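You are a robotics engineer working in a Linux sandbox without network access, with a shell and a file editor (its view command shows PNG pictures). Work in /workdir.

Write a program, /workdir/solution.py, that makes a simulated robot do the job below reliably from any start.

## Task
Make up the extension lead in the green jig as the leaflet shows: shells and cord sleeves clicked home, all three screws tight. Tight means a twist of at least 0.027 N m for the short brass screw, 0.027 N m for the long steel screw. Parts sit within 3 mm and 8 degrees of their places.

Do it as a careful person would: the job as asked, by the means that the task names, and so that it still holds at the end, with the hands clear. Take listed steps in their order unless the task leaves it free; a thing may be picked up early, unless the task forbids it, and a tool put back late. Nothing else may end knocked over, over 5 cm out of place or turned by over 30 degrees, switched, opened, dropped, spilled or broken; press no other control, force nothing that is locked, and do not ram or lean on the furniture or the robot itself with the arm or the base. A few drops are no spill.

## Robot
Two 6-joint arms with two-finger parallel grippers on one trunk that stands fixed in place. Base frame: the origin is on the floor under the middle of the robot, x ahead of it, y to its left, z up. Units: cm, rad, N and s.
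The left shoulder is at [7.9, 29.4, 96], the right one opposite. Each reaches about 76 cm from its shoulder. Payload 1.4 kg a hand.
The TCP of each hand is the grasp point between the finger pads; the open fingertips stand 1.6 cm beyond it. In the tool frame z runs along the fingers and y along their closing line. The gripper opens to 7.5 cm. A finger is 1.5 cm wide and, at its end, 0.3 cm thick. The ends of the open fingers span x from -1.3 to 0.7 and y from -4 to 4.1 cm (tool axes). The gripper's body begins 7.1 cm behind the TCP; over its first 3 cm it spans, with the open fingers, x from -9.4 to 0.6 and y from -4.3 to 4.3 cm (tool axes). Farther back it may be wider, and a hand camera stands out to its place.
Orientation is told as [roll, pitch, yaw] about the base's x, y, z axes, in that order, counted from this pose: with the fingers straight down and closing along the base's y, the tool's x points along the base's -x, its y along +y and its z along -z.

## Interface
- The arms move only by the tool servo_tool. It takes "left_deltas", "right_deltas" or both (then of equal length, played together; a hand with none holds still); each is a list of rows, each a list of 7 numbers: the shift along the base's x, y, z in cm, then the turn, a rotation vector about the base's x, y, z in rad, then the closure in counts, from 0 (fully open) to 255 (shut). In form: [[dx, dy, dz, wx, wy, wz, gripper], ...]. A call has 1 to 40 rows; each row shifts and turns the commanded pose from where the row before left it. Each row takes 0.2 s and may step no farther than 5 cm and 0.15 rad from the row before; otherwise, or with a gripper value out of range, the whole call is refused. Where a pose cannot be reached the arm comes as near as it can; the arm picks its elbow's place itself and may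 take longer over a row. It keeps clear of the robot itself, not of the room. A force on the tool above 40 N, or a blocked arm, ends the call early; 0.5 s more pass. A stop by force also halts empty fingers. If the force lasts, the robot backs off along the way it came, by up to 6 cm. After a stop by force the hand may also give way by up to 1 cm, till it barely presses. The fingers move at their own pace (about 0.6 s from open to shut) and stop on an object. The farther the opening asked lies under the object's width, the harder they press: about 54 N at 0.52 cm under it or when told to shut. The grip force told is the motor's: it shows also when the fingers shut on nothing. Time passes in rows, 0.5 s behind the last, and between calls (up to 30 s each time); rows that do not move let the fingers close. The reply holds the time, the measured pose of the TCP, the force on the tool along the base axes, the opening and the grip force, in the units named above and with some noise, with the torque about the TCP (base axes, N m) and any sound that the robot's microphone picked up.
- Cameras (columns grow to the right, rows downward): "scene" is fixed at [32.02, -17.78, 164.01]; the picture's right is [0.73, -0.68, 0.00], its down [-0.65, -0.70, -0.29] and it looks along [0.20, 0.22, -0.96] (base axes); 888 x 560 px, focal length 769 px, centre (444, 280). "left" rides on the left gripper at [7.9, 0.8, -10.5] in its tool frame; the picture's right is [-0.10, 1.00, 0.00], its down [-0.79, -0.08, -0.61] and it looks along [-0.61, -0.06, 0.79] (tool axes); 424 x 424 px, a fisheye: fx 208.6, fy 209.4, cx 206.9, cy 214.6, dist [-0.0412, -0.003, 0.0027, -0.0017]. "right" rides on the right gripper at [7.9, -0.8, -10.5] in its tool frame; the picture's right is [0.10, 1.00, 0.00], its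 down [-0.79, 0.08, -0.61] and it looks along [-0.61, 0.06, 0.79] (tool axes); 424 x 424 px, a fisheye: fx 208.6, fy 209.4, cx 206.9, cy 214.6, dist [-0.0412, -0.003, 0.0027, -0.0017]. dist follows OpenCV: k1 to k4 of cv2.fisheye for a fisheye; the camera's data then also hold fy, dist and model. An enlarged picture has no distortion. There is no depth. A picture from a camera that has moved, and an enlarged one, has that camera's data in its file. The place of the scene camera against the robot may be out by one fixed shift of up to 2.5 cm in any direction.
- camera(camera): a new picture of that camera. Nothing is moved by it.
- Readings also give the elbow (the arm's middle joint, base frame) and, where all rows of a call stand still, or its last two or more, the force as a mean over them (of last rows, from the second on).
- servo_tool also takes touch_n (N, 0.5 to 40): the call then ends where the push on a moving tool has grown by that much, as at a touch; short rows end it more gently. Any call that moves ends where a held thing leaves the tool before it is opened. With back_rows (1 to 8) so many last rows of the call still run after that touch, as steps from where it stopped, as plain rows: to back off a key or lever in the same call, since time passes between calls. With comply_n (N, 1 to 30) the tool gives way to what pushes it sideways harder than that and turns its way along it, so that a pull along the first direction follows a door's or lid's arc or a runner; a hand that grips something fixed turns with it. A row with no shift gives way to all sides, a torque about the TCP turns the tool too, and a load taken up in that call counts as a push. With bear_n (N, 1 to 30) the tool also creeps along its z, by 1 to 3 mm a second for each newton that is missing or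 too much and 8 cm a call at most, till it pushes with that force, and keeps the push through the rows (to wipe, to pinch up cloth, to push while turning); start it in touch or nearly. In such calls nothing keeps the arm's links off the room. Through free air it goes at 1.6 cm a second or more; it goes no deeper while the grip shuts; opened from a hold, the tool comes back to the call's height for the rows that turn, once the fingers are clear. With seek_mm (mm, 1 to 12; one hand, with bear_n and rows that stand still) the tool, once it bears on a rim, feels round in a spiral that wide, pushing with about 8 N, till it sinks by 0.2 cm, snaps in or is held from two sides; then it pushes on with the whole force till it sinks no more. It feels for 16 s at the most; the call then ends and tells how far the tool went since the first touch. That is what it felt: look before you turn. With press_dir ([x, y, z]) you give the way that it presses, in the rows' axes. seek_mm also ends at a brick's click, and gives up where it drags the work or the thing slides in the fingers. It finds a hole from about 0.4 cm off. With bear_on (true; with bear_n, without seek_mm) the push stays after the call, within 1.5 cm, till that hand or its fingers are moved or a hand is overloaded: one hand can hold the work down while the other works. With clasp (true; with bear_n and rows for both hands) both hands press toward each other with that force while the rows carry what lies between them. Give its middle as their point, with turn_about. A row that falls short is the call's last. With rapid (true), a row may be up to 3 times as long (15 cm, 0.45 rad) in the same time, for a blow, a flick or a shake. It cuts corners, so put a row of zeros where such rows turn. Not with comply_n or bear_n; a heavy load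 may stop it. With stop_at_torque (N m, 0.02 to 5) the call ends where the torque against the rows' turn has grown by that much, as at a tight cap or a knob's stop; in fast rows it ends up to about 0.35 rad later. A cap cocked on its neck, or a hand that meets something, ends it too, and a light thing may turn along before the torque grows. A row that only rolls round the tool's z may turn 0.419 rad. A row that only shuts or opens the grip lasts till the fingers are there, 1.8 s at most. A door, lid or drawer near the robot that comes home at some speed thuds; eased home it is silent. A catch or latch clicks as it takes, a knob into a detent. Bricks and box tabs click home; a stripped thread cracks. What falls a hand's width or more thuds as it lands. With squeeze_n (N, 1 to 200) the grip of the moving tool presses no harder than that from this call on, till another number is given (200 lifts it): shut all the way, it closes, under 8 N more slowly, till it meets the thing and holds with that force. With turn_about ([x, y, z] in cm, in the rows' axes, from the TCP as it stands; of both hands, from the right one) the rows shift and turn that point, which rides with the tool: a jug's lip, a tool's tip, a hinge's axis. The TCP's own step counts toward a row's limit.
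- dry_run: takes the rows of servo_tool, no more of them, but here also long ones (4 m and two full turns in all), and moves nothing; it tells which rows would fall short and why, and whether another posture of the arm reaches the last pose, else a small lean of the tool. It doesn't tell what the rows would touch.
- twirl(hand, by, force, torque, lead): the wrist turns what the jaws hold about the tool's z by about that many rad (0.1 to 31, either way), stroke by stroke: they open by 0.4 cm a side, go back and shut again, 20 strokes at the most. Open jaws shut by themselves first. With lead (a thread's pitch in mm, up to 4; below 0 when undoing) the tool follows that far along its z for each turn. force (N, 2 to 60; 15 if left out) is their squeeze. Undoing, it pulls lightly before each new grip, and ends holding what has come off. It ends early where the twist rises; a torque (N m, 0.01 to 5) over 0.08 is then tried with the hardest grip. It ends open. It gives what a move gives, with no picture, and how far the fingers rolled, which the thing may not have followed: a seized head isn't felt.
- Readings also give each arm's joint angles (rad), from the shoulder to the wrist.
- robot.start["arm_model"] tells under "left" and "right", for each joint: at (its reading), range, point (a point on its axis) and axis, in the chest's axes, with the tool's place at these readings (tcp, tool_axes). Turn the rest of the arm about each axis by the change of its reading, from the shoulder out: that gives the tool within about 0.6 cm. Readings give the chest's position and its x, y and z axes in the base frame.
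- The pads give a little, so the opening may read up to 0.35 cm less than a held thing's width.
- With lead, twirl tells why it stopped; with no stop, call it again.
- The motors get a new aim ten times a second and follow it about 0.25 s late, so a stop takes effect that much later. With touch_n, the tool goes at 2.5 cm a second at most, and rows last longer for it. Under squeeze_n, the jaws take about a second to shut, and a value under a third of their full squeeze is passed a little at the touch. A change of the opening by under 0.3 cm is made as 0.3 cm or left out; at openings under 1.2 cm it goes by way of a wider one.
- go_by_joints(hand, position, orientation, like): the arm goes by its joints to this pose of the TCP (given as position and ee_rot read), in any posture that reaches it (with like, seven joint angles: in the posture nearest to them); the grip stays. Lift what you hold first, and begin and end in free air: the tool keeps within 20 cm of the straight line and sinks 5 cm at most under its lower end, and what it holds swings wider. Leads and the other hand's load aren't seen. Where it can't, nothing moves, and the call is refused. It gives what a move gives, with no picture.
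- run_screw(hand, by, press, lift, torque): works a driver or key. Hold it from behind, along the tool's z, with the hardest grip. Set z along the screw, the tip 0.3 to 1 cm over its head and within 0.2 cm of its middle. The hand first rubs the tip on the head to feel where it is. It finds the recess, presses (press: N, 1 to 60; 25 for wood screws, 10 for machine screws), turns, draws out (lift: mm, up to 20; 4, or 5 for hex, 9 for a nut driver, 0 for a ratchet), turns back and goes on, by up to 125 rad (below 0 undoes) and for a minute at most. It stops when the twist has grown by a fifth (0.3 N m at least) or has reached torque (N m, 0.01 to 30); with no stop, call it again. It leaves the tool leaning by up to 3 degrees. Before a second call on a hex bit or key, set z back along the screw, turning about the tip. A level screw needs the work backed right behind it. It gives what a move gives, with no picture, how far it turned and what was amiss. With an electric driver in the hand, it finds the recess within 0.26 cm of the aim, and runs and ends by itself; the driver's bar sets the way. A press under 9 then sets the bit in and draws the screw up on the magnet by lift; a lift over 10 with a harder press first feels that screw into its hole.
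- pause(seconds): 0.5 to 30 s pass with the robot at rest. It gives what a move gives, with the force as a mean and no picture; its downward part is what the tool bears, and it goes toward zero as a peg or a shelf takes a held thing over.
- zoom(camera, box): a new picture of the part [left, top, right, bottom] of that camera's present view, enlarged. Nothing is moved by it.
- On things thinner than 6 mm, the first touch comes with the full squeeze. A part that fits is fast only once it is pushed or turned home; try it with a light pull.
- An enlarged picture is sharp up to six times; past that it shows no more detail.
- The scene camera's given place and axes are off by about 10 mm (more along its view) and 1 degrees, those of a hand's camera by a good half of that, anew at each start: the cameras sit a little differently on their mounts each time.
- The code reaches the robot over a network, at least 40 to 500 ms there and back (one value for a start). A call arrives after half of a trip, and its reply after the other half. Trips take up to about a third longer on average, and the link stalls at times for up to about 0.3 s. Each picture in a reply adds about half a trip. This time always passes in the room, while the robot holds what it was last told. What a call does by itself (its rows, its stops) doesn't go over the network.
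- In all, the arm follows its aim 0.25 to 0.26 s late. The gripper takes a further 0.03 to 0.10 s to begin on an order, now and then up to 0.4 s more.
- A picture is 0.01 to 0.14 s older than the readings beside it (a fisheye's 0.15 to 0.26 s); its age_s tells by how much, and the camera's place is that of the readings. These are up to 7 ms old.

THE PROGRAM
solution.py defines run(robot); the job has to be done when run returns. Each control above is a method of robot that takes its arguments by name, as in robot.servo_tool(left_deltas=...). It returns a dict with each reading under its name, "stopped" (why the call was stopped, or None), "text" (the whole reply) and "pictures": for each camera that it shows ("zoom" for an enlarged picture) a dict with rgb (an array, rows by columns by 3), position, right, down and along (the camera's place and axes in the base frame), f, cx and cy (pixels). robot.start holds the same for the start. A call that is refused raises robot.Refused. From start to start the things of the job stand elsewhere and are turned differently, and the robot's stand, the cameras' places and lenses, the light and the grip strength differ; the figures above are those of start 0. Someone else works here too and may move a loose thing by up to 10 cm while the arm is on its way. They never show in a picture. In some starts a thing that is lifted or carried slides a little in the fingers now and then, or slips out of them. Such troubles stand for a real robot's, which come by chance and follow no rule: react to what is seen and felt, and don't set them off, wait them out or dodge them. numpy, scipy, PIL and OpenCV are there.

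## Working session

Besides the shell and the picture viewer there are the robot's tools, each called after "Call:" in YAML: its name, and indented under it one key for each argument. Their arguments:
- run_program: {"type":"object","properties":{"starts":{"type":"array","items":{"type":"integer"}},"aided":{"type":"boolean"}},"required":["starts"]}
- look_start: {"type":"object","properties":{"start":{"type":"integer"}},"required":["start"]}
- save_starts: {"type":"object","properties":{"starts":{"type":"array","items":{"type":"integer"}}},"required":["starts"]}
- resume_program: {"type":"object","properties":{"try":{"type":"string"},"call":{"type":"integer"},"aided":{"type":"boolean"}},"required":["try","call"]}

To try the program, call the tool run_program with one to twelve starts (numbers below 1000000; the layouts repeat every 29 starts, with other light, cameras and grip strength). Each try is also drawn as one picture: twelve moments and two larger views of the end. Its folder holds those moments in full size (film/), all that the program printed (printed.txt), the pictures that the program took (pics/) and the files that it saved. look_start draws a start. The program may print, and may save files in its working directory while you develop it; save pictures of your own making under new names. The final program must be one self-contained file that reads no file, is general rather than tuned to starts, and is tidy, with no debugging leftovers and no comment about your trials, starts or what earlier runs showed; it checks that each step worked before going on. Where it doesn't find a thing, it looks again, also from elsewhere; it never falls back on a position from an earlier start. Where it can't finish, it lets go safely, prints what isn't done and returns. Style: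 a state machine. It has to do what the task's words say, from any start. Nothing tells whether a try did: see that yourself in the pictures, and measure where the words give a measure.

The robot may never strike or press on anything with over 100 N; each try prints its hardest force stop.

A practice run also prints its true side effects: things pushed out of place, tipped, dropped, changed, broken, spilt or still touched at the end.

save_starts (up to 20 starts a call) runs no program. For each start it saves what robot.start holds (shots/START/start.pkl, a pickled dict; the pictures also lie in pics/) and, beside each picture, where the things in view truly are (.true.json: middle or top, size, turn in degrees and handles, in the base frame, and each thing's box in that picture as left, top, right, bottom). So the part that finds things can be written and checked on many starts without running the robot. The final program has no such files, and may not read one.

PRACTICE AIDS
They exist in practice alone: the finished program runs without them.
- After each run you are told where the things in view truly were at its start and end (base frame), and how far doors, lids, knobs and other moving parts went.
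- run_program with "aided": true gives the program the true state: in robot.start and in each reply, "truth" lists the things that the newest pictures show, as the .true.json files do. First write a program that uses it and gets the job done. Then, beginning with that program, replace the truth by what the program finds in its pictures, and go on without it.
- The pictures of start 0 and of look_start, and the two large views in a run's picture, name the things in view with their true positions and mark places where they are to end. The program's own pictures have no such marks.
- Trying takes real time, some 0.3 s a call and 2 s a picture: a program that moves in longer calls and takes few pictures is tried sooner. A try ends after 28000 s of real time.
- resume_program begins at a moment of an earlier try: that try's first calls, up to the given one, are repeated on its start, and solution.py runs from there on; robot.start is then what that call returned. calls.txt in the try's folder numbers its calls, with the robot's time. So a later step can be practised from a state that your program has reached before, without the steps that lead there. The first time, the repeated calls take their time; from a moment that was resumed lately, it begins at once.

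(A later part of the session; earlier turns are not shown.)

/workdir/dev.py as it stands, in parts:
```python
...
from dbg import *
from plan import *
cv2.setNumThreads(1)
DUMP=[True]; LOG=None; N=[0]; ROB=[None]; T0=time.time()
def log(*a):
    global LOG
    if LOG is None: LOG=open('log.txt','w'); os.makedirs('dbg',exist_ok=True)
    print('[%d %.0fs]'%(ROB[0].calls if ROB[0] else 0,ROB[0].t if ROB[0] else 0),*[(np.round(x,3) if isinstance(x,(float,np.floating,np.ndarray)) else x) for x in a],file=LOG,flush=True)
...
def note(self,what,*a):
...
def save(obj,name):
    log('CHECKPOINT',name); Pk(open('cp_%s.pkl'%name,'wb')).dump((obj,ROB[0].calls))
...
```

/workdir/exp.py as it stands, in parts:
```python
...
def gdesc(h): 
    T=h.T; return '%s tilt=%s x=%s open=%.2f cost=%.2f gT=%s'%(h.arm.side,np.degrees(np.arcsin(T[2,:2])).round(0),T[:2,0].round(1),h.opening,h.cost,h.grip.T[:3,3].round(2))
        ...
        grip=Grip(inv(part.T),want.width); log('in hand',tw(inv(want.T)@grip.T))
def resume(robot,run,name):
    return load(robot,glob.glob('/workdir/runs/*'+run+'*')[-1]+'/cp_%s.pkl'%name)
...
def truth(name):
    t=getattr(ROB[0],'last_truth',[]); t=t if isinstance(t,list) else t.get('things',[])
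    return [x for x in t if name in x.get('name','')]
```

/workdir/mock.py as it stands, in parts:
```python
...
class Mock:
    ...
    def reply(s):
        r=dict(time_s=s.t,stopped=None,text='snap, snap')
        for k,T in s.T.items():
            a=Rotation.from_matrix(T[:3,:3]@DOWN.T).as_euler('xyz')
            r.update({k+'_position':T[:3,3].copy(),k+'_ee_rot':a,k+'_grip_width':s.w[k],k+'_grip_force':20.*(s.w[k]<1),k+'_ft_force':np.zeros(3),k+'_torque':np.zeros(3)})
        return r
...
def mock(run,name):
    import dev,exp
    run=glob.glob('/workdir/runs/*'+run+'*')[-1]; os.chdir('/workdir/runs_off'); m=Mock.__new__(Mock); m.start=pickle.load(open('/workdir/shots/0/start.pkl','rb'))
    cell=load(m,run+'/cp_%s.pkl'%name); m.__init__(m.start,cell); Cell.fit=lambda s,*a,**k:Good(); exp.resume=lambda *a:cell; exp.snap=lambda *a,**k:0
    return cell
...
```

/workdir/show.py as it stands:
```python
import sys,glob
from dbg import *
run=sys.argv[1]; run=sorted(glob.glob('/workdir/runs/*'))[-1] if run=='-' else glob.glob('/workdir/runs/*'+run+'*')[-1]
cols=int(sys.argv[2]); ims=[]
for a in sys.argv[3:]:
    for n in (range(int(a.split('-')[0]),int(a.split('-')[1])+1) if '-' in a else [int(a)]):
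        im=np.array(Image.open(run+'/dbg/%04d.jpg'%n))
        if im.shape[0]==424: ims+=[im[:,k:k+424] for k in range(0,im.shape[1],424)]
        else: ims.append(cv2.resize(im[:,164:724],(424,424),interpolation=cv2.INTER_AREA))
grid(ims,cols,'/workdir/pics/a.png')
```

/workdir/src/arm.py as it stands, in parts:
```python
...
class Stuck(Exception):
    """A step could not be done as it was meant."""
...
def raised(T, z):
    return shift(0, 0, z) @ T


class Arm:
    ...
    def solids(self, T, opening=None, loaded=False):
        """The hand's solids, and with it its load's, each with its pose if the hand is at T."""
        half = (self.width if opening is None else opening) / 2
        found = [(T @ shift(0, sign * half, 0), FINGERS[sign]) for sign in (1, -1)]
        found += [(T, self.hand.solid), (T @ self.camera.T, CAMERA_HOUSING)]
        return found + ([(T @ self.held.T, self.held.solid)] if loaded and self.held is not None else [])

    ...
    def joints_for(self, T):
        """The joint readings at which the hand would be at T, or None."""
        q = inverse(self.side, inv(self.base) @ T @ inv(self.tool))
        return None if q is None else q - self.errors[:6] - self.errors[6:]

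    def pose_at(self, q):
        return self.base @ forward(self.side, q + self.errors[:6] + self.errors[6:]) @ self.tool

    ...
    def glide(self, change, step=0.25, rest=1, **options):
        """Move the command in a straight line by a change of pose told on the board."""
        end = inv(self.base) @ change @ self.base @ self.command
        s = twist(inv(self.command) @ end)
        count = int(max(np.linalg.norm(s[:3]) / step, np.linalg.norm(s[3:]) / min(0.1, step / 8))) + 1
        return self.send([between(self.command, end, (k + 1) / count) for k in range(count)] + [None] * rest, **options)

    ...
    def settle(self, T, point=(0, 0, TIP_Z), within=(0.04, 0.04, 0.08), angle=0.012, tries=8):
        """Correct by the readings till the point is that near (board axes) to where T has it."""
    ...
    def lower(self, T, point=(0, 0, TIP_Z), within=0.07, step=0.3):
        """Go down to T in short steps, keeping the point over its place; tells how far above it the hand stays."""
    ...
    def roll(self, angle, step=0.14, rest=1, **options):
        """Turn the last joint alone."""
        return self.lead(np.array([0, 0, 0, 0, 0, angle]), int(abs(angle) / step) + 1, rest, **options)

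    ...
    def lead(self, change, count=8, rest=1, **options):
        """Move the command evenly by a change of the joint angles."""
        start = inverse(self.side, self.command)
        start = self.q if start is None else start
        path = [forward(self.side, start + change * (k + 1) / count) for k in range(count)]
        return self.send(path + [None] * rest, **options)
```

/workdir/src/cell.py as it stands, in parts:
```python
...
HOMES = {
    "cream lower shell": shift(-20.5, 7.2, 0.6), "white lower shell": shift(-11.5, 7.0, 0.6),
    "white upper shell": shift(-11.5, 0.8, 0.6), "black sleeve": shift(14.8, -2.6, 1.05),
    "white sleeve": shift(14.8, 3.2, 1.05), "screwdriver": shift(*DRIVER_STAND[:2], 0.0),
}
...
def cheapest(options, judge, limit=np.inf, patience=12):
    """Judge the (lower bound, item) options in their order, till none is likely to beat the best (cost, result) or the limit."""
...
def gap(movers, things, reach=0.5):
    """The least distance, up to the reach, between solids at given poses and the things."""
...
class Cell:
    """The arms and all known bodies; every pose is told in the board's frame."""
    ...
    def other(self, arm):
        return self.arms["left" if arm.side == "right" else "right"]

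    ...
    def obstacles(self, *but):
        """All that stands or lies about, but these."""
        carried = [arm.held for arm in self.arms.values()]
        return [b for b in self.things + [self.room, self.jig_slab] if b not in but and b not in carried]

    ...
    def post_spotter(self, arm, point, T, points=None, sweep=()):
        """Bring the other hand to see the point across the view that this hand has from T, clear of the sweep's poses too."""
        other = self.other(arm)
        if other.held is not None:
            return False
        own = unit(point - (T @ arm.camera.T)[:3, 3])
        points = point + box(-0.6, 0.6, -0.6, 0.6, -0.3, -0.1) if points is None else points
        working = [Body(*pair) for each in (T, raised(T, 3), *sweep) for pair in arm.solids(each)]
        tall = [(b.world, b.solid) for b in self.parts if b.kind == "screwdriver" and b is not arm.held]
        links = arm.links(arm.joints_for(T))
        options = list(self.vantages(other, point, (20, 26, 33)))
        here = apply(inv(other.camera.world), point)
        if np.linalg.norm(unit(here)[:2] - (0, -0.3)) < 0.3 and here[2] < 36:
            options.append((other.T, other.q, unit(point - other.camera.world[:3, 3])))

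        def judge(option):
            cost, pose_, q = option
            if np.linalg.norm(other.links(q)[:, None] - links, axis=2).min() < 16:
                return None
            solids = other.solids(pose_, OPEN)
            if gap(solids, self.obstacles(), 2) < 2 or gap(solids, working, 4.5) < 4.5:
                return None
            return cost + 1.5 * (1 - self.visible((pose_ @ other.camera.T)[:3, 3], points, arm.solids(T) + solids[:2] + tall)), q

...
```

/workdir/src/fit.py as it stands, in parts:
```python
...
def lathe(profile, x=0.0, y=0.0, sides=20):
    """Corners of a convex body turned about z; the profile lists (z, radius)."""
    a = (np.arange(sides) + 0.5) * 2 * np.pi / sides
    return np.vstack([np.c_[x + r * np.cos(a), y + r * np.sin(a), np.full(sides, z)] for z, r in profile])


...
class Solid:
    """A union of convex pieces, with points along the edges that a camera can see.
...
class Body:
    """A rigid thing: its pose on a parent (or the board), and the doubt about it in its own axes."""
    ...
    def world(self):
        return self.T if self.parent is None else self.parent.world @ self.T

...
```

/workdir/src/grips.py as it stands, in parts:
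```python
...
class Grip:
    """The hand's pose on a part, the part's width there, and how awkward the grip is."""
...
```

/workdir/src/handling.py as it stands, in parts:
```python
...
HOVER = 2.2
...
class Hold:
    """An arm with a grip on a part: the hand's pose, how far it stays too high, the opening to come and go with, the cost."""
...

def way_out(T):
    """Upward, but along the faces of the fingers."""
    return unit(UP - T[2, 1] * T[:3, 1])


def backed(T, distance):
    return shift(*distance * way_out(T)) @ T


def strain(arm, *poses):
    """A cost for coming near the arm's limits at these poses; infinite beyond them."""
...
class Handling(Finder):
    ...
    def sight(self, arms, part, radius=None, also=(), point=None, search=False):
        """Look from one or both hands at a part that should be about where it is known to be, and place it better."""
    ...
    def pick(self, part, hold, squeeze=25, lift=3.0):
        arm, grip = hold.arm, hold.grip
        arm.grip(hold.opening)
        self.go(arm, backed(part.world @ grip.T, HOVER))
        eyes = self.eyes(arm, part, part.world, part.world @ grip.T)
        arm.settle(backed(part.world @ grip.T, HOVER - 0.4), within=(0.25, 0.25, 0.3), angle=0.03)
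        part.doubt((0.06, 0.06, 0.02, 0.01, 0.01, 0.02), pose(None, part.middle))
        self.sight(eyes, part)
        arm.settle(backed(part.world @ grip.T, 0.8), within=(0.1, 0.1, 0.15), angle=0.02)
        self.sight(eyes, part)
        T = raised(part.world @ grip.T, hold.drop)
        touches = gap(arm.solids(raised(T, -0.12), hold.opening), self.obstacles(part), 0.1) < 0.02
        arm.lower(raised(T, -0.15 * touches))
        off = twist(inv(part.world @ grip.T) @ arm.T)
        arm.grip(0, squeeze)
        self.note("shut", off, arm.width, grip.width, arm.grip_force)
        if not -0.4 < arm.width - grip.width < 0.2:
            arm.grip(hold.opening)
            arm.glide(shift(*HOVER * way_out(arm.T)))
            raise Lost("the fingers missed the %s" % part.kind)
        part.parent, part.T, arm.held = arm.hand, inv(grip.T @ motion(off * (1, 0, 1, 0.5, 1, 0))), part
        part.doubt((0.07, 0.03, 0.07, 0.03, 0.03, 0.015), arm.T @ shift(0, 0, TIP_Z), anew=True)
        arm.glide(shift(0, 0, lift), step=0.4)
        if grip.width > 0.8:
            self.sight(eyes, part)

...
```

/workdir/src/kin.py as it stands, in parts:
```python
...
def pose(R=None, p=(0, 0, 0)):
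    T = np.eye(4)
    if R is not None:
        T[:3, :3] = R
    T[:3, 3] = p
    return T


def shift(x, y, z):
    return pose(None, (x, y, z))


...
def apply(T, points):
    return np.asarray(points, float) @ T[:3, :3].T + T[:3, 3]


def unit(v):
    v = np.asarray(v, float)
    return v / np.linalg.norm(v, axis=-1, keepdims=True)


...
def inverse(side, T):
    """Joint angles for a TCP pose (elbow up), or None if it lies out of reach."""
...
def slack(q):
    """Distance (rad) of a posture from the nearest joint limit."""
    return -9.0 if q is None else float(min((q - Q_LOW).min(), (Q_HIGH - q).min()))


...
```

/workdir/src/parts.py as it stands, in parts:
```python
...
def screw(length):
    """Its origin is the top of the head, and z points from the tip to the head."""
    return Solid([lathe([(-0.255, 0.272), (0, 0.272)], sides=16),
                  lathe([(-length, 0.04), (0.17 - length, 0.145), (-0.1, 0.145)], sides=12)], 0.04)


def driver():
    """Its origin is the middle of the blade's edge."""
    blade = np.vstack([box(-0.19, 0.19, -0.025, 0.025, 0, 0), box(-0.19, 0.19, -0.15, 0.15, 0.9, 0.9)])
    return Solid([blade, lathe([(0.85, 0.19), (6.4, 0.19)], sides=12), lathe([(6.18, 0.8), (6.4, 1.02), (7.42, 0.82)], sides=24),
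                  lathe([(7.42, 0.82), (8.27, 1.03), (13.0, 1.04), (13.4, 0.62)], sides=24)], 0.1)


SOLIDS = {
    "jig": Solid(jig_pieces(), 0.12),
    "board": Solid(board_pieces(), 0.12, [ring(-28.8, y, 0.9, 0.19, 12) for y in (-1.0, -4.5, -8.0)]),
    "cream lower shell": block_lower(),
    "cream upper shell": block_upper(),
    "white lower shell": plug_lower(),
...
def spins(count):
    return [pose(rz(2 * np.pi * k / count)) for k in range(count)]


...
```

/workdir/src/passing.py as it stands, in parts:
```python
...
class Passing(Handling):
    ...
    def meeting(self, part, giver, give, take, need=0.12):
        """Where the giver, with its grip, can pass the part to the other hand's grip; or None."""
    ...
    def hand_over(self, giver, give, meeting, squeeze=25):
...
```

View /workdir/pics/a.png

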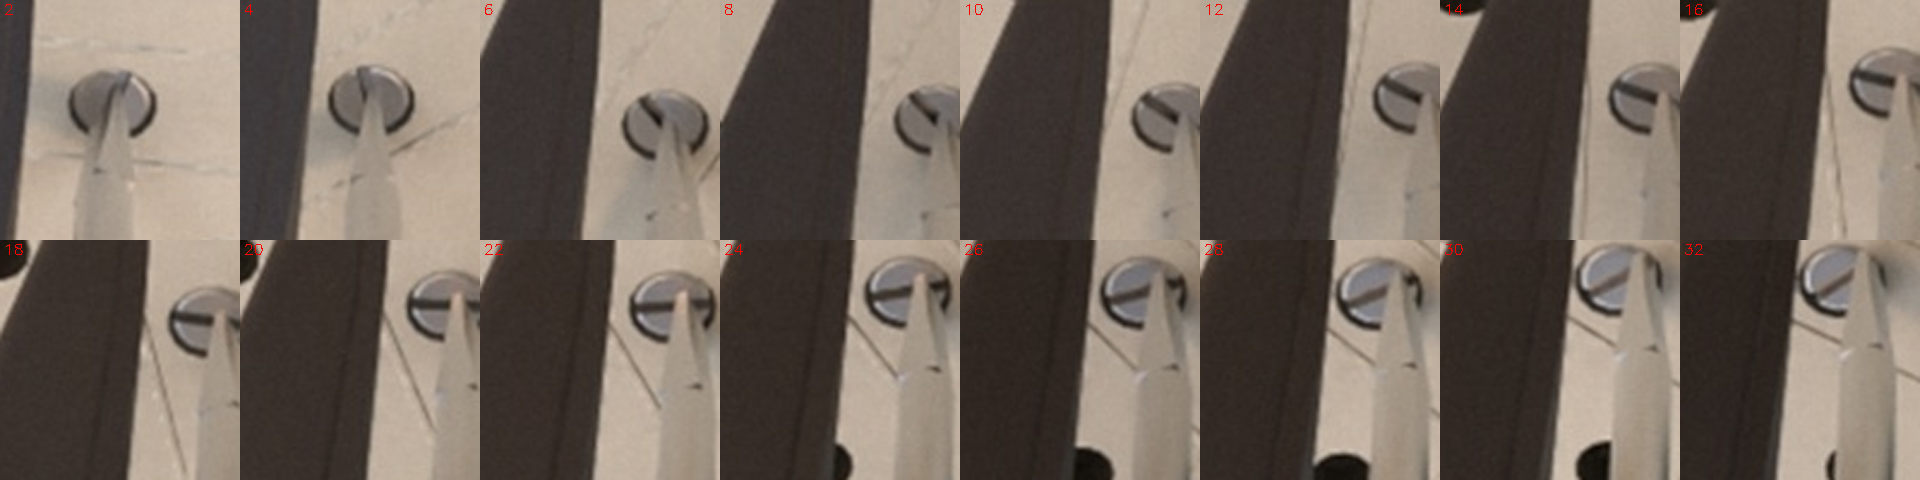

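```bash
cd /workdir
python3 - <<'EOF'
s=open('src/parts.py').read()
a=s.index('    blade = np.vstack'); b=s.index('SOLIDS = {')
s=s[:a]+'''    return Solid([lathe([(0.9, 0.19), (6.4, 0.19)], sides=12), lathe([(6.18, 0.8), (6.4, 1.02), (7.42, 0.82)], sides=24),
                  lathe([(7.42, 0.82), (8.27, 1.03), (13.0, 1.04), (13.4, 0.62)], sides=24)], 0.15,
                 plain=[lathe([(0, 0.15), (1.0, 0.19)], sides=8)])


'''+s[b:]
open('src/parts.py','w').write(s)
s=open('src/handling.py').read()
s=s.replace('''def way_out(T):
    """Upward, but along the faces of the fingers."""
    return unit(UP - T[2, 1] * T[:3, 1])''','''def sideways(T):
    return T[2, 2] > -0.39


def way_out(T):
    """Upward, but along the faces of the fingers; backward for a hand that comes from the side."""
    return -T[:3, 2] if sideways(T) else unit(UP - T[2, 1] * T[:3, 1])''')
s=s.replace('''        arm.lower(raised(T, -0.15 * touches))
''','''        if sideways(T):
            arm.settle(T, within=0.07, angle=0.025)
        else:
            arm.lower(raised(T, -0.15 * touches))
''')
open('src/handling.py','w').write(s)
EOF
cat > src/driving.py <<'EOF'
from plan import *

# ---------------------------------------------------------------- the screwdriver

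SWING, PITCH, THREAD_TURNS = 1.95, 0.05, 6
BLADE_PRESS, TWIST_FELT = 4.0, 0.12
EASY_ELBOW, MOST_LEAN = 0.8, 0.1


class Driving(Planner):
    def driver_hold(self, P):
        """The left hand's Hold on the screwdriver if it stood at P, or None."""
        arm, things = self.arms["left"], [b for b in self.obstacles() if b.solid is not SOLIDS["screwdriver"]]

        def judge(item):
            cost, grip = item
            room = min(gap(arm.solids(T, 4.0), things, 1) for T in (P @ grip.T, backed(P @ grip.T, HOVER)))
            return room > 0.2 and (cost + 1 - room, Hold(arm, grip, P @ grip.T, 0.1, 4.0, cost))

        options = []
        for S in spins(120):
            grip = Grip(S @ FETCHING_GRIP.T, FETCHING_GRIP.width)
            poses = [P @ grip.T, raised(P @ grip.T, 6), backed(P @ grip.T, HOVER)]
            cost = strain(arm, *poses) - 3 * min(slack(arm.joints_for(T)) for T in poses)
            options.append((cost, (cost, grip)))
        return cheapest(options, judge)[1]

    def pass_driver(self, giver):
        """Pass the screwdriver between the fetching hand and the working hand."""
        driver = giver.held
        own, take = (FETCHING_GRIP, WORKING_GRIP) if giver.side == "left" else (WORKING_GRIP, FETCHING_GRIP)
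        driver.T = driver.T @ min(spins(120), key=lambda S: np.abs(driver.T @ S @ own.T - np.eye(4)).sum())
        give = Grip(inv(driver.T), own.width)
        meetings = [self.meeting(driver, giver, give, Grip(pose(rz(np.pi + turn)) @ take.T, take.width), 0.2) for turn in (0, 0.2, -0.2)]
        if not any(meetings):
            raise Stuck("the screwdriver cannot be passed as it is held")
        self.hand_over(giver, give, min(filter(None, meetings), key=lambda meeting: meeting.cost), 200 if take is WORKING_GRIP else 25)

    def over_screw(self, point, lean):
        """The working hand's posture with the blade at the point, leaning toward the shoulder; or None."""
        arm = self.arms["right"]
        outward = unit((point - apply(arm.base, (6, -30, 0))) * (1, 1, 0))
        T = pose(rot(lean * np.cross(outward, UP)), point) @ WORKING_GRIP.T
        q = arm.joints_for(T)
        return None if q is None else np.r_[q[:5], SWING]

    def lean_for(self, point):
        """The least lean at which the working arm is easy over the point; infinite if there is none."""
        for lean in np.arange(0, 0.3, 0.01):
            q = self.over_screw(point + UP, lean)
            if q is not None and q[2] > EASY_ELBOW:
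                return lean
        return np.inf

    def land_blade(self, eyes, screw, axis):
        """Set the blade on the screw's head and bear on it; tells by how much the joints are led on."""
        arm = self.arms["right"]
        driver = arm.held

        def aim(height):
            return pose(rot(np.cross(arm.T[:3, 2], axis)), screw.world[:3, 3] + height * UP) @ pose(None, -driver.world[:3, 3]) @ arm.T

        arm.settle(aim(0.45), driver.T[:3, 3], within=(0.12, 0.12, 0.2), angle=0.025)
        self.sight(eyes, driver, 3.5, [screw.parent], screw.world[:3, 3] + UP)
        arm.settle(aim(0.25), driver.T[:3, 3], within=(0.06, 0.06, 0.15), angle=0.025, tries=5)
        arm.lower(aim(-0.08), driver.T[:3, 3], 0.05, 0.2)
        led = arm.give(-BLADE_PRESS * UP, driver.T[:3, 3])
        arm.lead(led, 4, 1)
        return led

    def twist_felt(self):
        """Turn on in short steps; tells whether the screw stands firm against the blade."""
        arm = self.arms["right"]
        for _ in range(4):
            before = arm.q[5]
            arm.roll(-0.07, rest=2)
            self.note("twist", arm.q[5] - before, arm.torque[2], np.degrees(inverse("right", arm.command)[5] - arm.q[5]))
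            if arm.torque[2] > TWIST_FELT:
                return True
        return False

    def tighten(self, screw, lean=None):
        """Run the screw down stroke by stroke till it stands firm."""
        arm, start = self.arms["right"], screw.T
        point = screw.world[:3, 3]
        q = self.over_screw(point + 1.2 * UP, min(self.lean_for(point), MOST_LEAN) if lean is None else lean)
        if slack(q) < 0:
            raise Stuck("the screw is out of reach")
        self.go(arm, arm.pose_at(q))
        sweep = [arm.pose_at(np.r_[q[:5], roll]) for roll in np.linspace(-SWING, SWING, 9)]
        eyes = [arm] + [self.other(arm)] * self.post_spotter(arm, point, sweep[-1], sweep=sweep)
        self.sight(eyes, arm.held, 8, [screw.parent], point + 4 * UP, search=True)
        turns, axis = 0.0, sweep[-1][:3, 2]
        for _ in range(26):
            led = self.land_blade(eyes, screw, axis)
            off = arm.held.world[:3, 3] - screw.world[:3, 3]
            self.note("landed", off, arm.force)
            if np.linalg.norm(off[:2]) < 0.2:
                before = arm.q[5]
                stopped = arm.roll(-SWING - before, 0.14 if turns < THREAD_TURNS - 1.5 else 0.07, stop_at_torque=0.1)
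                turns += (before - arm.q[5]) / (2 * np.pi)
                screw.T = raised(start, -PITCH * min(turns, THREAD_TURNS))
                self.note("stroke", turns, arm.q[5], arm.held.world[:3, 3] - screw.world[:3, 3], arm.force, arm.torque, arm.reply["text"].split("chest axes")[-1][60:])
                if stopped:
                    arm.lead(led, 4, 1)
                    if self.twist_felt():
                        arm.roll(0.03)
                        arm.lead(-led, 3, 0)
                        arm.glide(shift(0, 0, 1.5))
                        return True
            arm.lead(-led, 3, 0)
            arm.glide(shift(0, 0, 0.8))
            arm.roll(SWING - arm.q[5])
        return False
EOF
sed -i 's/^from plan import \*/from driving import */' dev.py; sed -i 's/^def resume(robot,run,name):/def resume(robot,run,name):\n    cell=resume0(robot,run,name); cell.__class__=TOP; return cell\nTOP=Driving\ndef resume0(robot,run,name):/' exp.py; sed -i "s/cell=load(m,run+'\/cp_%s.pkl'%name);/cell=load(m,run+'\/cp_%s.pkl'%name); cell.__class__=TOP;/" mock.py
cat > solution.py <<'EOF'
import sys; sys.path.insert(0,'/workdir')
from exp import *
def run(robot):
    cell=resume(robot,'041_start0','s10'); L,R=cell.arms['left'],cell.arms['right']; DUMP[0]=False
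    s=cell.P['s1']; d=cell.P['screwdriver']; s.T=shift(.9,0,1.07); cell.parts.append(s)
    import driving; driving.THREAD_TURNS=0
    for lean in (0,.07,.14,0,.07,.14):
        log('LEAN',lean,cell.tighten(s,lean),[(x['name'][:9],x['yaw']) for n in ('jig','steel','flat') for x in truth(n)],R.q)
EOF
python3 mock.py 600
```

```text
ded [ 0.684 -1.516 -1.724] [0. 0. 0.]
[2221 1898s] landed [ 0.684 -1.516 -1.724] [0. 0. 0.]
[2230 1911s] landed [ 0.684 -1.516 -1.724] [0. 0. 0.]
[2239 1924s] landed [ 0.685 -1.516 -1.725] [0. 0. 0.]
[2248 1937s] landed [ 0.675 -1.516 -1.725] [0. 0. 0.]
[2257 1950s] landed [ 0.675 -1.516 -1.725] [0. 0. 0.]
[2266 1963s] landed [ 0.676 -1.516 -1.725] [0. 0. 0.]
[2275 1976s] landed [ 0.676 -1.516 -1.725] [0. 0. 0.]
[2284 1989s] landed [ 0.676 -1.516 -1.725] [0. 0. 0.]
[2293 2002s] landed [ 0.677 -1.516 -1.725] [0. 0. 0.]
[2296 2007s] LEAN 0.14 False [] [ 0.473  0.83   1.174  0.996 -0.022  1.95 ]
```

```bash
cd /workdir; sed -i 's/for _ in range(26):/for _ in range(MOST_STROKES):/; s/^SWING, PITCH, THREAD_TURNS = 1.95, 0.05, 6/SWING, PITCH, THREAD_TURNS, MOST_STROKES = 1.95, 0.05, 6, 26/' src/driving.py; sed -i 's/driving.THREAD_TURNS=0/driving.THREAD_TURNS=0; driving.MOST_STROKES=5/' solution.py
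```

```text
(no output)
```

Call:
resume_program:
  try: "041_start0"
  call: 880
  aided: true

```text
start 0: the program ran to its end; ended at 2004 s after 268 calls; force stops 0; side effects: el driver is still touched; picture: runs/043_start0/film.png
truly, at the start (base frame, cm): brass prong middle [51.5, 6.3, 73.3], turned 98.0 degrees; brass contact rail middle [49.3, 27.2, 72.2], turned 156.0 degrees; brass prong middle [46.6, 7.3, 73.3], turned 139.0 degrees; brass contact rail middle [48.4, 12.8, 73.5], turned 2.0 degrees; white lower shell middle [60.8, 4.5, 74.0], turned -90.0 degrees; cream lower shell middle [61.0, 13.5, 74.0], turned -90.0 degrees; white upper shell middle [54.6, 4.5, 74.0], turned -90.0 degrees; cream upper shell middle [54.3, 13.5, 73.6], turned -90.0 degrees; white cord sleeve middle [57.0, -21.1, 74.0], turned -90.0 degrees; black cord sleeve middle [51.2, -21.6, 74.0], turned -90.0 degrees; long steel screw middle [55.1, 21.5, 73.2], turned 63.0 degrees; long steel screw middle [42.3, 21.3, 72.2], turned 157.0 degrees; yellow flat screwdriver middle [60.1, 21.8, 79.7], turned -90.0 degrees; green jig middle [53.8, -7.0, 74.4], turned -90.0 degrees; lead work board middle [53.8, -10.0, 74.6], turned -90.0 degrees; short grey cord middle [53.8, -34.6, 73.3]
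truly, at the end (base frame, cm): brass prong middle [51.5, 6.3, 73.3], turned 98.0 degrees; brass contact rail middle [49.3, 27.2, 72.2], turned 156.0 degrees; brass prong middle [46.6, 7.3, 73.3], turned 139.0 degrees; brass contact rail middle [48.4, 12.8, 73.5], turned 2.0 degrees; white lower shell middle [56.8, -9.3, 74.8], turned -91.0 degrees; cream lower shell middle [51.1, -7.0, 74.9], turned -91.0 degrees; white upper shell middle [56.8, -9.3, 75.5], turned -90.0 degrees; cream upper shell middle [51.1, -7.0, 75.9], turned -91.0 degrees; white cord sleeve middle [57.0, -21.1, 74.0], turned -90.0 degrees; black cord sleeve middle [51.2, -21.6, 74.0], turned -90.0 degrees; long steel screw middle [51.0, -7.9, 75.6], turned 67.0 degrees; long steel screw middle [42.3, 21.3, 72.2], turned 157.0 degrees; yellow flat screwdriver middle [50.4, -8.2, 83.7], turned -122.0 degrees; green jig middle [53.7, -7.1, 74.4], turned -91.0 degrees; lead work board middle [53.8, -10.0, 74.6], turned -90.0 degrees; short grey cord middle [53.8, -34.6, 73.3]
```

```bash
cd /workdir; r=$(ls -d runs/* | tail -1); echo $r; cut -c1-260 $r/log.txt | grep -v "keep\|look\|CHECK" | cut -d' ' -f1,3- | head -70
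```

```text
runs/043_start0
[881 spotter inf
[903 landed [-0.03  -0.066 -0.1  ] [0.286 0.986 4.627]
[905 stroke 0.618 -1.941 [-0.179 -0.033 -0.258] [ 2.945 -3.796  2.626] [-0.001 -0.102  0.068] 
stops far: 2
[925 landed [-0.108 -0.003 -0.131] [-0.037 -0.254  6.396]
[927 stroke 1.237 -1.934 [-0.118  0.253 -0.125] [-0.442 -0.173  7.396] [ 0.017 -0.27  -0.006] 
stops far: 2
[949 landed [-0.084 -0.089 -0.057] [-1.379  3.542  3.078]
[951 stroke 1.853 -1.943 [-0.192 -0.043 -0.24 ] [ 0.966 -1.682  2.966] [ 0.058 -0.122  0.047] so far: 2
[960 landed [-0.023 -0.156 -0.093] [ 0.078 -0.953  2.178]
[962 stroke 2.471 -1.939 [-0.13  -0.026 -0.22 ] [-0.117  0.31   3.808] [-0.021 -0.13   0.007] 
stops far: 2
[977 landed [ 0.007 -0.136 -0.105] [ 0.968 -1.577  2.769]
[979 stroke 3.089 -1.938 [-0.096 -0.029 -0.271] [ 1.351 -3.371  2.328] [ 0.019 -0.11   0.007] 
stops far: 2
[982 LEAN 0 False [('green jig', -90.0), ('long stee', 75.0), ('long stee', 157.0), ('yellow fl', -69.0)] [ 0.471  1.076  0.715  1.344 -0.03   1.938]
[983 spotter inf
[999 landed [ 0.024 -0.022 -0.134] [-0.329 -0.306  4.592]
[1000 STOPPED stopped in row 14 (right hand): the torque grew by the amount asked; the commanded pose is now the measured one
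[1000 stroke 0.141 1.066 [ 0.163  0.098 -0.167] [-0.203 -0.107  0.396] [-0.02   0.027  0.131] so far: 2
stopped row 14 (right hand): the torque grew by the amount asked; the commanded pose is now the measured one
[1002 twist -0.041 0.383 -1.528
[1005 LEAN 0.07 True [('green jig', -90.0), ('long stee', 67.0), ('long stee', 157.0), ('yellow fl', -121.0)] [ 0.466  0.963  0.956  1.169 -0.019  1.031]
[1006 spotter inf
[1021 landed [ 0.055  0.062 -0.13 ] [-0.127 -0.682  3.484]
[1023 stroke 0.619 -1.95 [ 0.034  0.344 -0.097] [0.174 0.181 4.907] [ 0.028 -0.181  0.006] 
stops far: 2
[1037 landed [ 0.015 -0.116 -0.131] [-0.034 -0.037  5.801]
[1038 STOPPED stopped in row 15 (right hand): the torque grew by the amount asked; the commanded pose is now the measured one
[1038 stroke 0.762 1.049 [ 0.239  0.095 -0.211] [ 0.856 -3.723  0.517] [ 0.029 -0.002  0.09 ] so far: 2
stopped row 15 (right hand): the torque grew by the amount asked; the commanded pose is now the measured one
[1040 twist -0.044 0.426 -1.149
[1043 LEAN 0.14 True [('green jig', -90.0), ('long stee', 67.0), ('long stee', 157.0), ('yellow fl', -122.0)] [ 0.47   0.833  1.168  1.008 -0.024  1.   ]
[1044 spotter inf
[1062 landed [-0.163  0.01  -0.124] [-0.012  1.386  4.834]
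[1064 stroke 0.618 -1.946 [ 0.016 -0.069 -0.1  ] [-0.32  -0.077  3.397] [-0.021 -0.11   0.027] 
stops far: 2
[1076 landed [-0.038 -0.115 -0.115] [ 0.069 -0.317  4.894]
[1077 STOPPED stopped in row 15 (right hand): the torque grew by the amount asked; the commanded pose is now the measured one
[1077 stroke 0.761 1.047 [ 0.237 -0.091 -0.135] [ 1.772 -2.907 -0.558] [ 0.03  -0.031  0.019] so far: 2
stopped row 15 (right hand): the torque grew by the amount asked; the commanded pose is now the measured one
[1079 twist -0.043 0.374 -1.289
[1082 LEAN 0 True [('green jig', -91.0), ('long stee', 67.0), ('long stee', 157.0), ('yellow fl', -121.0)] [ 0.471  1.096  0.698  1.359 -0.028  1.012]
[1083 spotter inf
[1092 landed [ 0.06  -0.208 -0.12 ] [-1.3    1.736  3.334]
[1105 landed [ 0.033  0.016 -0.179] [ 2.335 -4.393  2.812]
[1106 STOPPED stopped in row 16 (right hand): the torque grew by the amount asked; the commanded pose is now the measured one
[1106 stroke 0.147 1.028 [ 0.123  0.008 -0.182] [0.302 0.387 0.411] [ 0.009 -0.003  0.11 ] so far: 2
stopped row 16 (right hand): the torque grew by the amount asked; the commanded pose is now the measured one
[1108 twist -0.041 0.353 -1.281
[1111 LEAN 0.07 True [('green jig', -91.0), ('long stee', 66.0), ('long stee', 157.0), ('yellow fl', -122.0)] [ 0.469  0.945  0.988  1.146 -0.022  0.994]
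[1112 spotter inf
[1132 landed [-0.14  -0.2   -0.144] [-1.212  1.979  5.74 ]
[1142 landed [-0.07  -0.027 -0.159] [0.085 0.615 3.616]
[1143 STOPPED stopped in row 15 (right hand): the torque grew by the amount asked; the commanded pose is now the measured one
[1143 stroke 0.147 1.021 [-0.011  0.001 -0.177] [-0.009 -0.319  0.793] [-0.01   0.009  0.06 ] so far: 2
stopped row 15 (right hand): the torque grew by the amount asked; the commanded pose is now the measured one
[1145 twist -0.043 0.324 -1.237
[1148 LEAN 0.14 True [('green jig', -91.0), ('long stee', 67.0), ('long stee', 157.0), ('yellow fl', -122.0)] [ 0.471  0.839  1.165  1.005 -0.02   0.983]
```

```bash
cd /workdir; python3 - <<'EOF'
s=open('src/cell.py').read()
s=s.replace('''        working = [Body(*pair) for each in (T, raised(T, 3), *sweep) for pair in arm.solids(each)]
''','''        working = [Body(*pair) for pair in arm.solids(T) + arm.solids(raised(T, 3))]
        swept = [Body(*pair) for each in sweep for pair in arm.solids(each)]
''').replace("or gap(solids, working, 4.5) < 4.5:","or gap(solids, working, 4.5) < 4.5 or gap(solids, swept, 2.5) < 2.5:").replace("(20, 26, 33)","(20, 26, 33, 40)")
open('src/cell.py','w').write(s)
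s=open('src/driving.py').read()
s=s.replace('''        for _ in range(4):
            before = arm.q[5]
            arm.roll(-0.07, rest=2)''','''        for _ in range(8):
            before = arm.q[5]
            arm.roll(-0.03, rest=2)''').replace(', arm.reply["text"].split("chest axes")[-1][60:])',')')
open('src/driving.py','w').write(s)
EOF
cat > solution.py <<'EOF'
import sys; sys.path.insert(0,'/workdir')
from exp import *
def run(robot):
    cell=resume(robot,'039_start0','driver1'); L,R=cell.arms['left'],cell.arms['right']; DUMP[0]=False
    s=cell.P['s1']; d=cell.P['screwdriver']
    n0=Cell.note
    def note(self,what,*a):
        n0(self,what,*a)
        if what=='landed': log('true',[(x['centre'][2],x['yaw']) for n in ('steel',) for x in truth(n)][:1],[x['yaw'] for x in truth('jig')])
    Cell.note=note
    log('LEAN',cell.tighten(s,.27),R.q)
    save(cell,'tight')
    cell.pass_driver(R); R.grip(OPEN)
    P=HOMES['screwdriver']; h=cell.driver_hold(P); d.T=d.T@min(spins(120),key=lambda S:np.abs(d.T@S@h.grip.T-np.eye(4)).sum()); log(gdesc(h))
    cell.put(h,cell.board,P,4.3)
    save(cell,'stowed')
EOF
python3 mock.py 600
```

```text
true [] []
[740 319s] landed [ 0.926 -1.993 -2.018] [0. 0. 0.]
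[740 319s] true [] []
[750 332s] landed [ 0.926 -1.993 -2.018] [0. 0. 0.]
[750 332s] true [] []
[753 337s] LEAN False [ 0.47   0.673  1.471  0.73  -0.016  1.95 ]
[753 337s] CHECKPOINT tight
[770 364s] taken [ 0.004 -0.004 -0.034  0.    -0.    -0.   ] 1.86 1.9 0.0
[773 370s] left tilt=[70.  0.] x=[0.3 0.1] open=4.00 cost=-0.71 gT=[-0.69 -0.19  7.77]
[775 380s] spotter 1.234
[797 413s] put (array([ 0.   ,  0.007, -0.155]), array([-0.,  0.,  0.])) [0. 0. 0.]
[801 417s] seat screwdriver [0. 0. 0. 0. 0. 0.]
[801 417s] CHECKPOINT stowed
```

Call:
resume_program:
  try: "039_start0"
  call: 489
  aided: true

```text
start 0: the program crashed; ended at 983 s after 37 calls; force stops 0; side effects: el driver is still touched; picture: runs/044_start0/film.png
truly, at the start (base frame, cm): brass prong middle [51.5, 6.3, 73.3], turned 98.0 degrees; brass contact rail middle [49.3, 27.2, 72.2], turned 156.0 degrees; brass prong middle [46.6, 7.3, 73.3], turned 139.0 degrees; brass contact rail middle [48.4, 12.8, 73.5], turned 2.0 degrees; white lower shell middle [60.8, 4.5, 74.0], turned -90.0 degrees; cream lower shell middle [61.0, 13.5, 74.0], turned -90.0 degrees; white upper shell middle [54.6, 4.5, 74.0], turned -90.0 degrees; cream upper shell middle [54.3, 13.5, 73.6], turned -90.0 degrees; white cord sleeve middle [57.0, -21.1, 74.0], turned -90.0 degrees; black cord sleeve middle [51.2, -21.6, 74.0], turned -90.0 degrees; long steel screw middle [55.1, 21.5, 73.2], turned 63.0 degrees; long steel screw middle [42.3, 21.3, 72.2], turned 157.0 degrees; yellow flat screwdriver middle [60.1, 21.8, 79.7], turned -90.0 degrees; green jig middle [53.8, -7.0, 74.4], turned -90.0 degrees; lead work board middle [53.8, -10.0, 74.6], turned -90.0 degrees; short grey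 cord middle [53.8, -34.6, 73.3]
truly, at the end (base frame, cm): brass prong middle [51.5, 6.3, 73.3], turned 98.0 degrees; brass contact rail middle [49.3, 27.2, 72.2], turned 156.0 degrees; brass prong middle [46.6, 7.3, 73.3], turned 139.0 degrees; brass contact rail middle [48.4, 12.8, 73.5], turned 2.0 degrees; white lower shell middle [57.4, -8.3, 74.8], turned -82.0 degrees; cream lower shell middle [51.3, -7.0, 74.9], turned -82.0 degrees; white upper shell middle [57.4, -8.3, 75.5], turned -81.0 degrees; cream upper shell middle [51.3, -7.0, 75.9], turned -82.0 degrees; white cord sleeve middle [57.0, -21.1, 74.0], turned -90.0 degrees; black cord sleeve middle [51.2, -21.6, 74.0], turned -90.0 degrees; long steel screw middle [51.5, -7.9, 75.9], turned 79.0 degrees; long steel screw middle [42.3, 21.3, 72.2], turned 157.0 degrees; yellow flat screwdriver middle [49.5, -8.4, 83.6], turned -79.0 degrees; green jig middle [53.9, -6.6, 74.4], turned -82.0 degrees; lead work board middle [53.8, -10.0, 74.6], turned -90.0 degrees; extension lead leaflet middle [77.5, -10.8, 84.4], turned -90.0 degrees
Traceback (most recent call last):
  File "solution.py", line 11, in run
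    log('LEAN',cell.tighten(s,.27),R.q)
               ~~~~~~~~~~~~^^^^^^^
  File "/workdir/src/driving.py", line 95, in tighten
    led = self.land_blade(eyes, screw, axis)
  File "/workdir/src/driving.py", line 64, in land_blade
    self.sight(eyes, driver, 3.5, [screw.parent], screw.world[:3, 3] + UP)
    ~~~~~~~~~~^^^^^^^^^^^^^^^^^^^^^^^^^^^^^^^^^^^^^^^^^^^^^^^^^^^^^^^^^^^^
  File "/workdir/src/handling.py", line 89, in sight
    raise Lost("the %s is not where it was" % part.kind)
handling.Lost: the screwdriver is not where it was
```

```bash
cd /workdir; r=$(ls -d runs/* | tail -1); echo $r; cut -c1-150 $r/log.txt | grep -v "keep\|look\|CHECK\|STOPP" | cut -d' ' -f1,3- | cut -c1-75 | head -100
```

```text
runs/044_start0
[490 spotter 1.104
[512 landed [-0.002  0.026 -0.103] [ 1.247 -1.969  5.958]
[512 true [(75.9, 68.0)] [-90.0]
[513 stroke 0.621 -1.951 [ 0.267  0.136 -0.324] [ 0.263 -0.743  5.384] [ 0.
```

```bash
cd /workdir; r=runs/044_start0; grep look $r/log.txt | cut -c1-220; sed -n '/^51[1-9]\|^52/p' $r/trace.txt | cut -c1-200; python3 show.py - 4 2-4
```

```text
[493 931s] look #1 r 0.62/0.66 u2=27 jig:0.55/2012(73) screwdriver:0.66/839(63) cream_upper:0.74/1347(98) f:0.75/168(21) f:0.28/49(0) | s:-0.00,-0.01,0.01,0.0,0.0,0.1 c:0.01,0.00,-0.00,0.0,-0.0,-0.0 h:-0.13,0.06,-0.05,-0
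[497 937s] look #2 r 0.66/0.62 u2=29 jig:0.45/1380(42) screwdriver:0.60/966(61) cream_upper:0.71/1897(110) | s:0.00,-0.00,-0.00,-0.1,0.0,-0.1 c:0.01,-0.00,-0.00,-0.1,-0.0,-0.0 h:0.01,0.01,0.00,0.0,0.0,0.0
[526 982s] look #3 r 0.26/0.32 u2=37 jig:0.19/1471(-12) screwdriver:0.61/943(61) cream_upper:0.20/1771(-12) f:0.29/22(0) | s:-0.00,0.01,0.00,0.0,-0.0,-0.1 c:-0.00,-0.00,0.00,-0.0,-0.0,0.0 h:0.02,0.03,0.01,0.0,0.0,0.1
[526 982s] look #4 r 0.26 u2=27 jig:0.16/349(-6) screwdriver:0.62/457(31) cream_upper:0.13/856(-14) | s:-0.00,0.01,0.00,0.0,-0.0,-0.1 c:-0.00,0.00,0.00,0.0,-0.0,-0.0
[526 982s] look #5 r 0.27 u2=16 jig:0.16/349(-6) screwdriver:0.66/521(37) cream_upper:0.14/874(-13) | s:0.47,0.10,0.34,0.2,-1.7,-0.9 c:-0.00,0.00,0.00,0.0,0.0,-0.0
511 r n2  cmd   0.02  -0.05  -0.10 | got  -0.01  -0.03  -0.01 | lag   0.16  -0.11  -0.63 | F   0.5  -0.7   4.6 | qlag  -0.05   0.65   0.20  -0.17  -0.14   0.19 | at   4.90  -1.03  10.11 w1.45  
512 r n5  cmd   0.71  -1.53  -1.97 | got   0.06  -0.03  -0.09 | lag   0.82  -1.61  -2.51 | F   1.2  -2.0   6.0 | qlag   0.08   1.99   1.15   1.63  -0.17   0.08 | at   4.96  -1.06  10.02 w1.45  
513 r n29 cmd  -7.33  -3.61  -0.28 | got  -7.34  -3.57  -0.49 | lag   0.83  -1.64  -2.30 | F   0.3  -0.7   5.4 | qlag  -0.11   2.16   0.21   2.82   0.36   0.16 | at  -2.48  -4.01  10.01 w1.45 {'stop_a
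514 r n3  cmd  -0.72   1.55   1.94 | got   0.11   0.17   0.13 | lag  -0.00  -0.26  -0.49 | F   1.6  -1.2   1.2 | qlag   0.09   0.80  -0.60   0.91   0.12   0.14 | at  -2.37  -3.83  10.14 w1.45  
515 r n5  cmd  -0.00  -0.00   0.80 | got   0.07  -0.17   0.00 | lag  -0.07  -0.09   0.31 | F  -0.2  -0.5  -0.2 | qlag   0.01   0.26  -1.41   1.85   0.28   0.16 | at  -2.31  -4.00  10.14 w1.45  
516 r n29 cmd   7.34   3.58   0.30 | got   7.59   3.67   0.43 | lag  -0.32  -0.17   0.19 | F   0.1   1.0   1.3 | qlag   0.22  -0.27  -0.09   0.89   0.26   3.42 | at   5.40  -0.97  10.05 w1.45  
517 r n3  cmd  -0.24  -0.29   0.39 | got  -0.08   0.02   0.01 | lag  -0.49  -0.48   0.57 | F  -0.3   2.1   1.5 | qlag   0.46  -0.82  -0.25   1.62   0.62   1.67 | at   5.33  -0.94  10.06 w1.45  
518 r n3  cmd  -0.18  -0.28   0.39 | got  -0.23  -0.64   0.40 | lag  -0.45  -0.13   0.57 | F  -0.8   0.6  -0.7 | qlag   0.24  -0.48  -0.63   0.95   0.74   0.17 | at   5.11  -1.58  10.47 w1.45  
519 r n2  cmd   0.03   0.29   0.03 | got  -0.03  -0.15   0.02 | lag  -0.38   0.31   0.58 | F  -0.5   1.4  -1.1 | qlag   0.15  -0.08  -1.02   0.38   0.20   0.13 | at   5.07  -1.74  10.49 w1.45  
520 r n3  cmd   0.06   0.42  -0.00 | got  -0.11   0.33   0.14 | lag  -0.22   0.41   0.43 | F  -1.2   0.0  -0.5 | qlag  -0.05   0.13  -1.03   0.23   0.14   0.17 | at   4.96  -1.40  10.62 w1.45  
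521 r n2  cmd   0.15   0.11  -0.13 | got   0.04   0.10   0.01 | lag  -0.10   0.42   0.29 | F  -0.0  -0.7   0.2 | qlag  -0.14   0.26  -0.93   0.11   0.08   0.09 | at   5.00  -1.31  10.63 w1.45  
522 r n2  cmd   0.08   0.01  -0.10 | got  -0.00   0.12  -0.06 | lag  -0.02   0.31   0.26 | F  -0.6   0.6   0.1 | qlag  -0.13   0.23  -0.89   0.39  -0.05   0.14 | at   4.99  -1.19  10.57 w1.45  
523 r n2  cmd   0.09  -0.05  -0.05 | got  -0.01  -0.03  -0.11 | lag   0.07   0.29   0.32 | F  -0.4   1.4   0.2 | qlag  -0.18   0.02  -0.63   0.29  -0.16   0.31 | at   4.99  -1.23  10.45 w1.45  
524 r n2  cmd   0.08  -0.04   0.02 | got   0.08   0.03  -0.03 | lag   0.07   0.22   0.37 | F   0.7   0.6   0.2 | qlag  -0.11  -0.25  -0.25   0.06  -0.25   0.34 | at   5.07  -1.20  10.43 w1.45  
```

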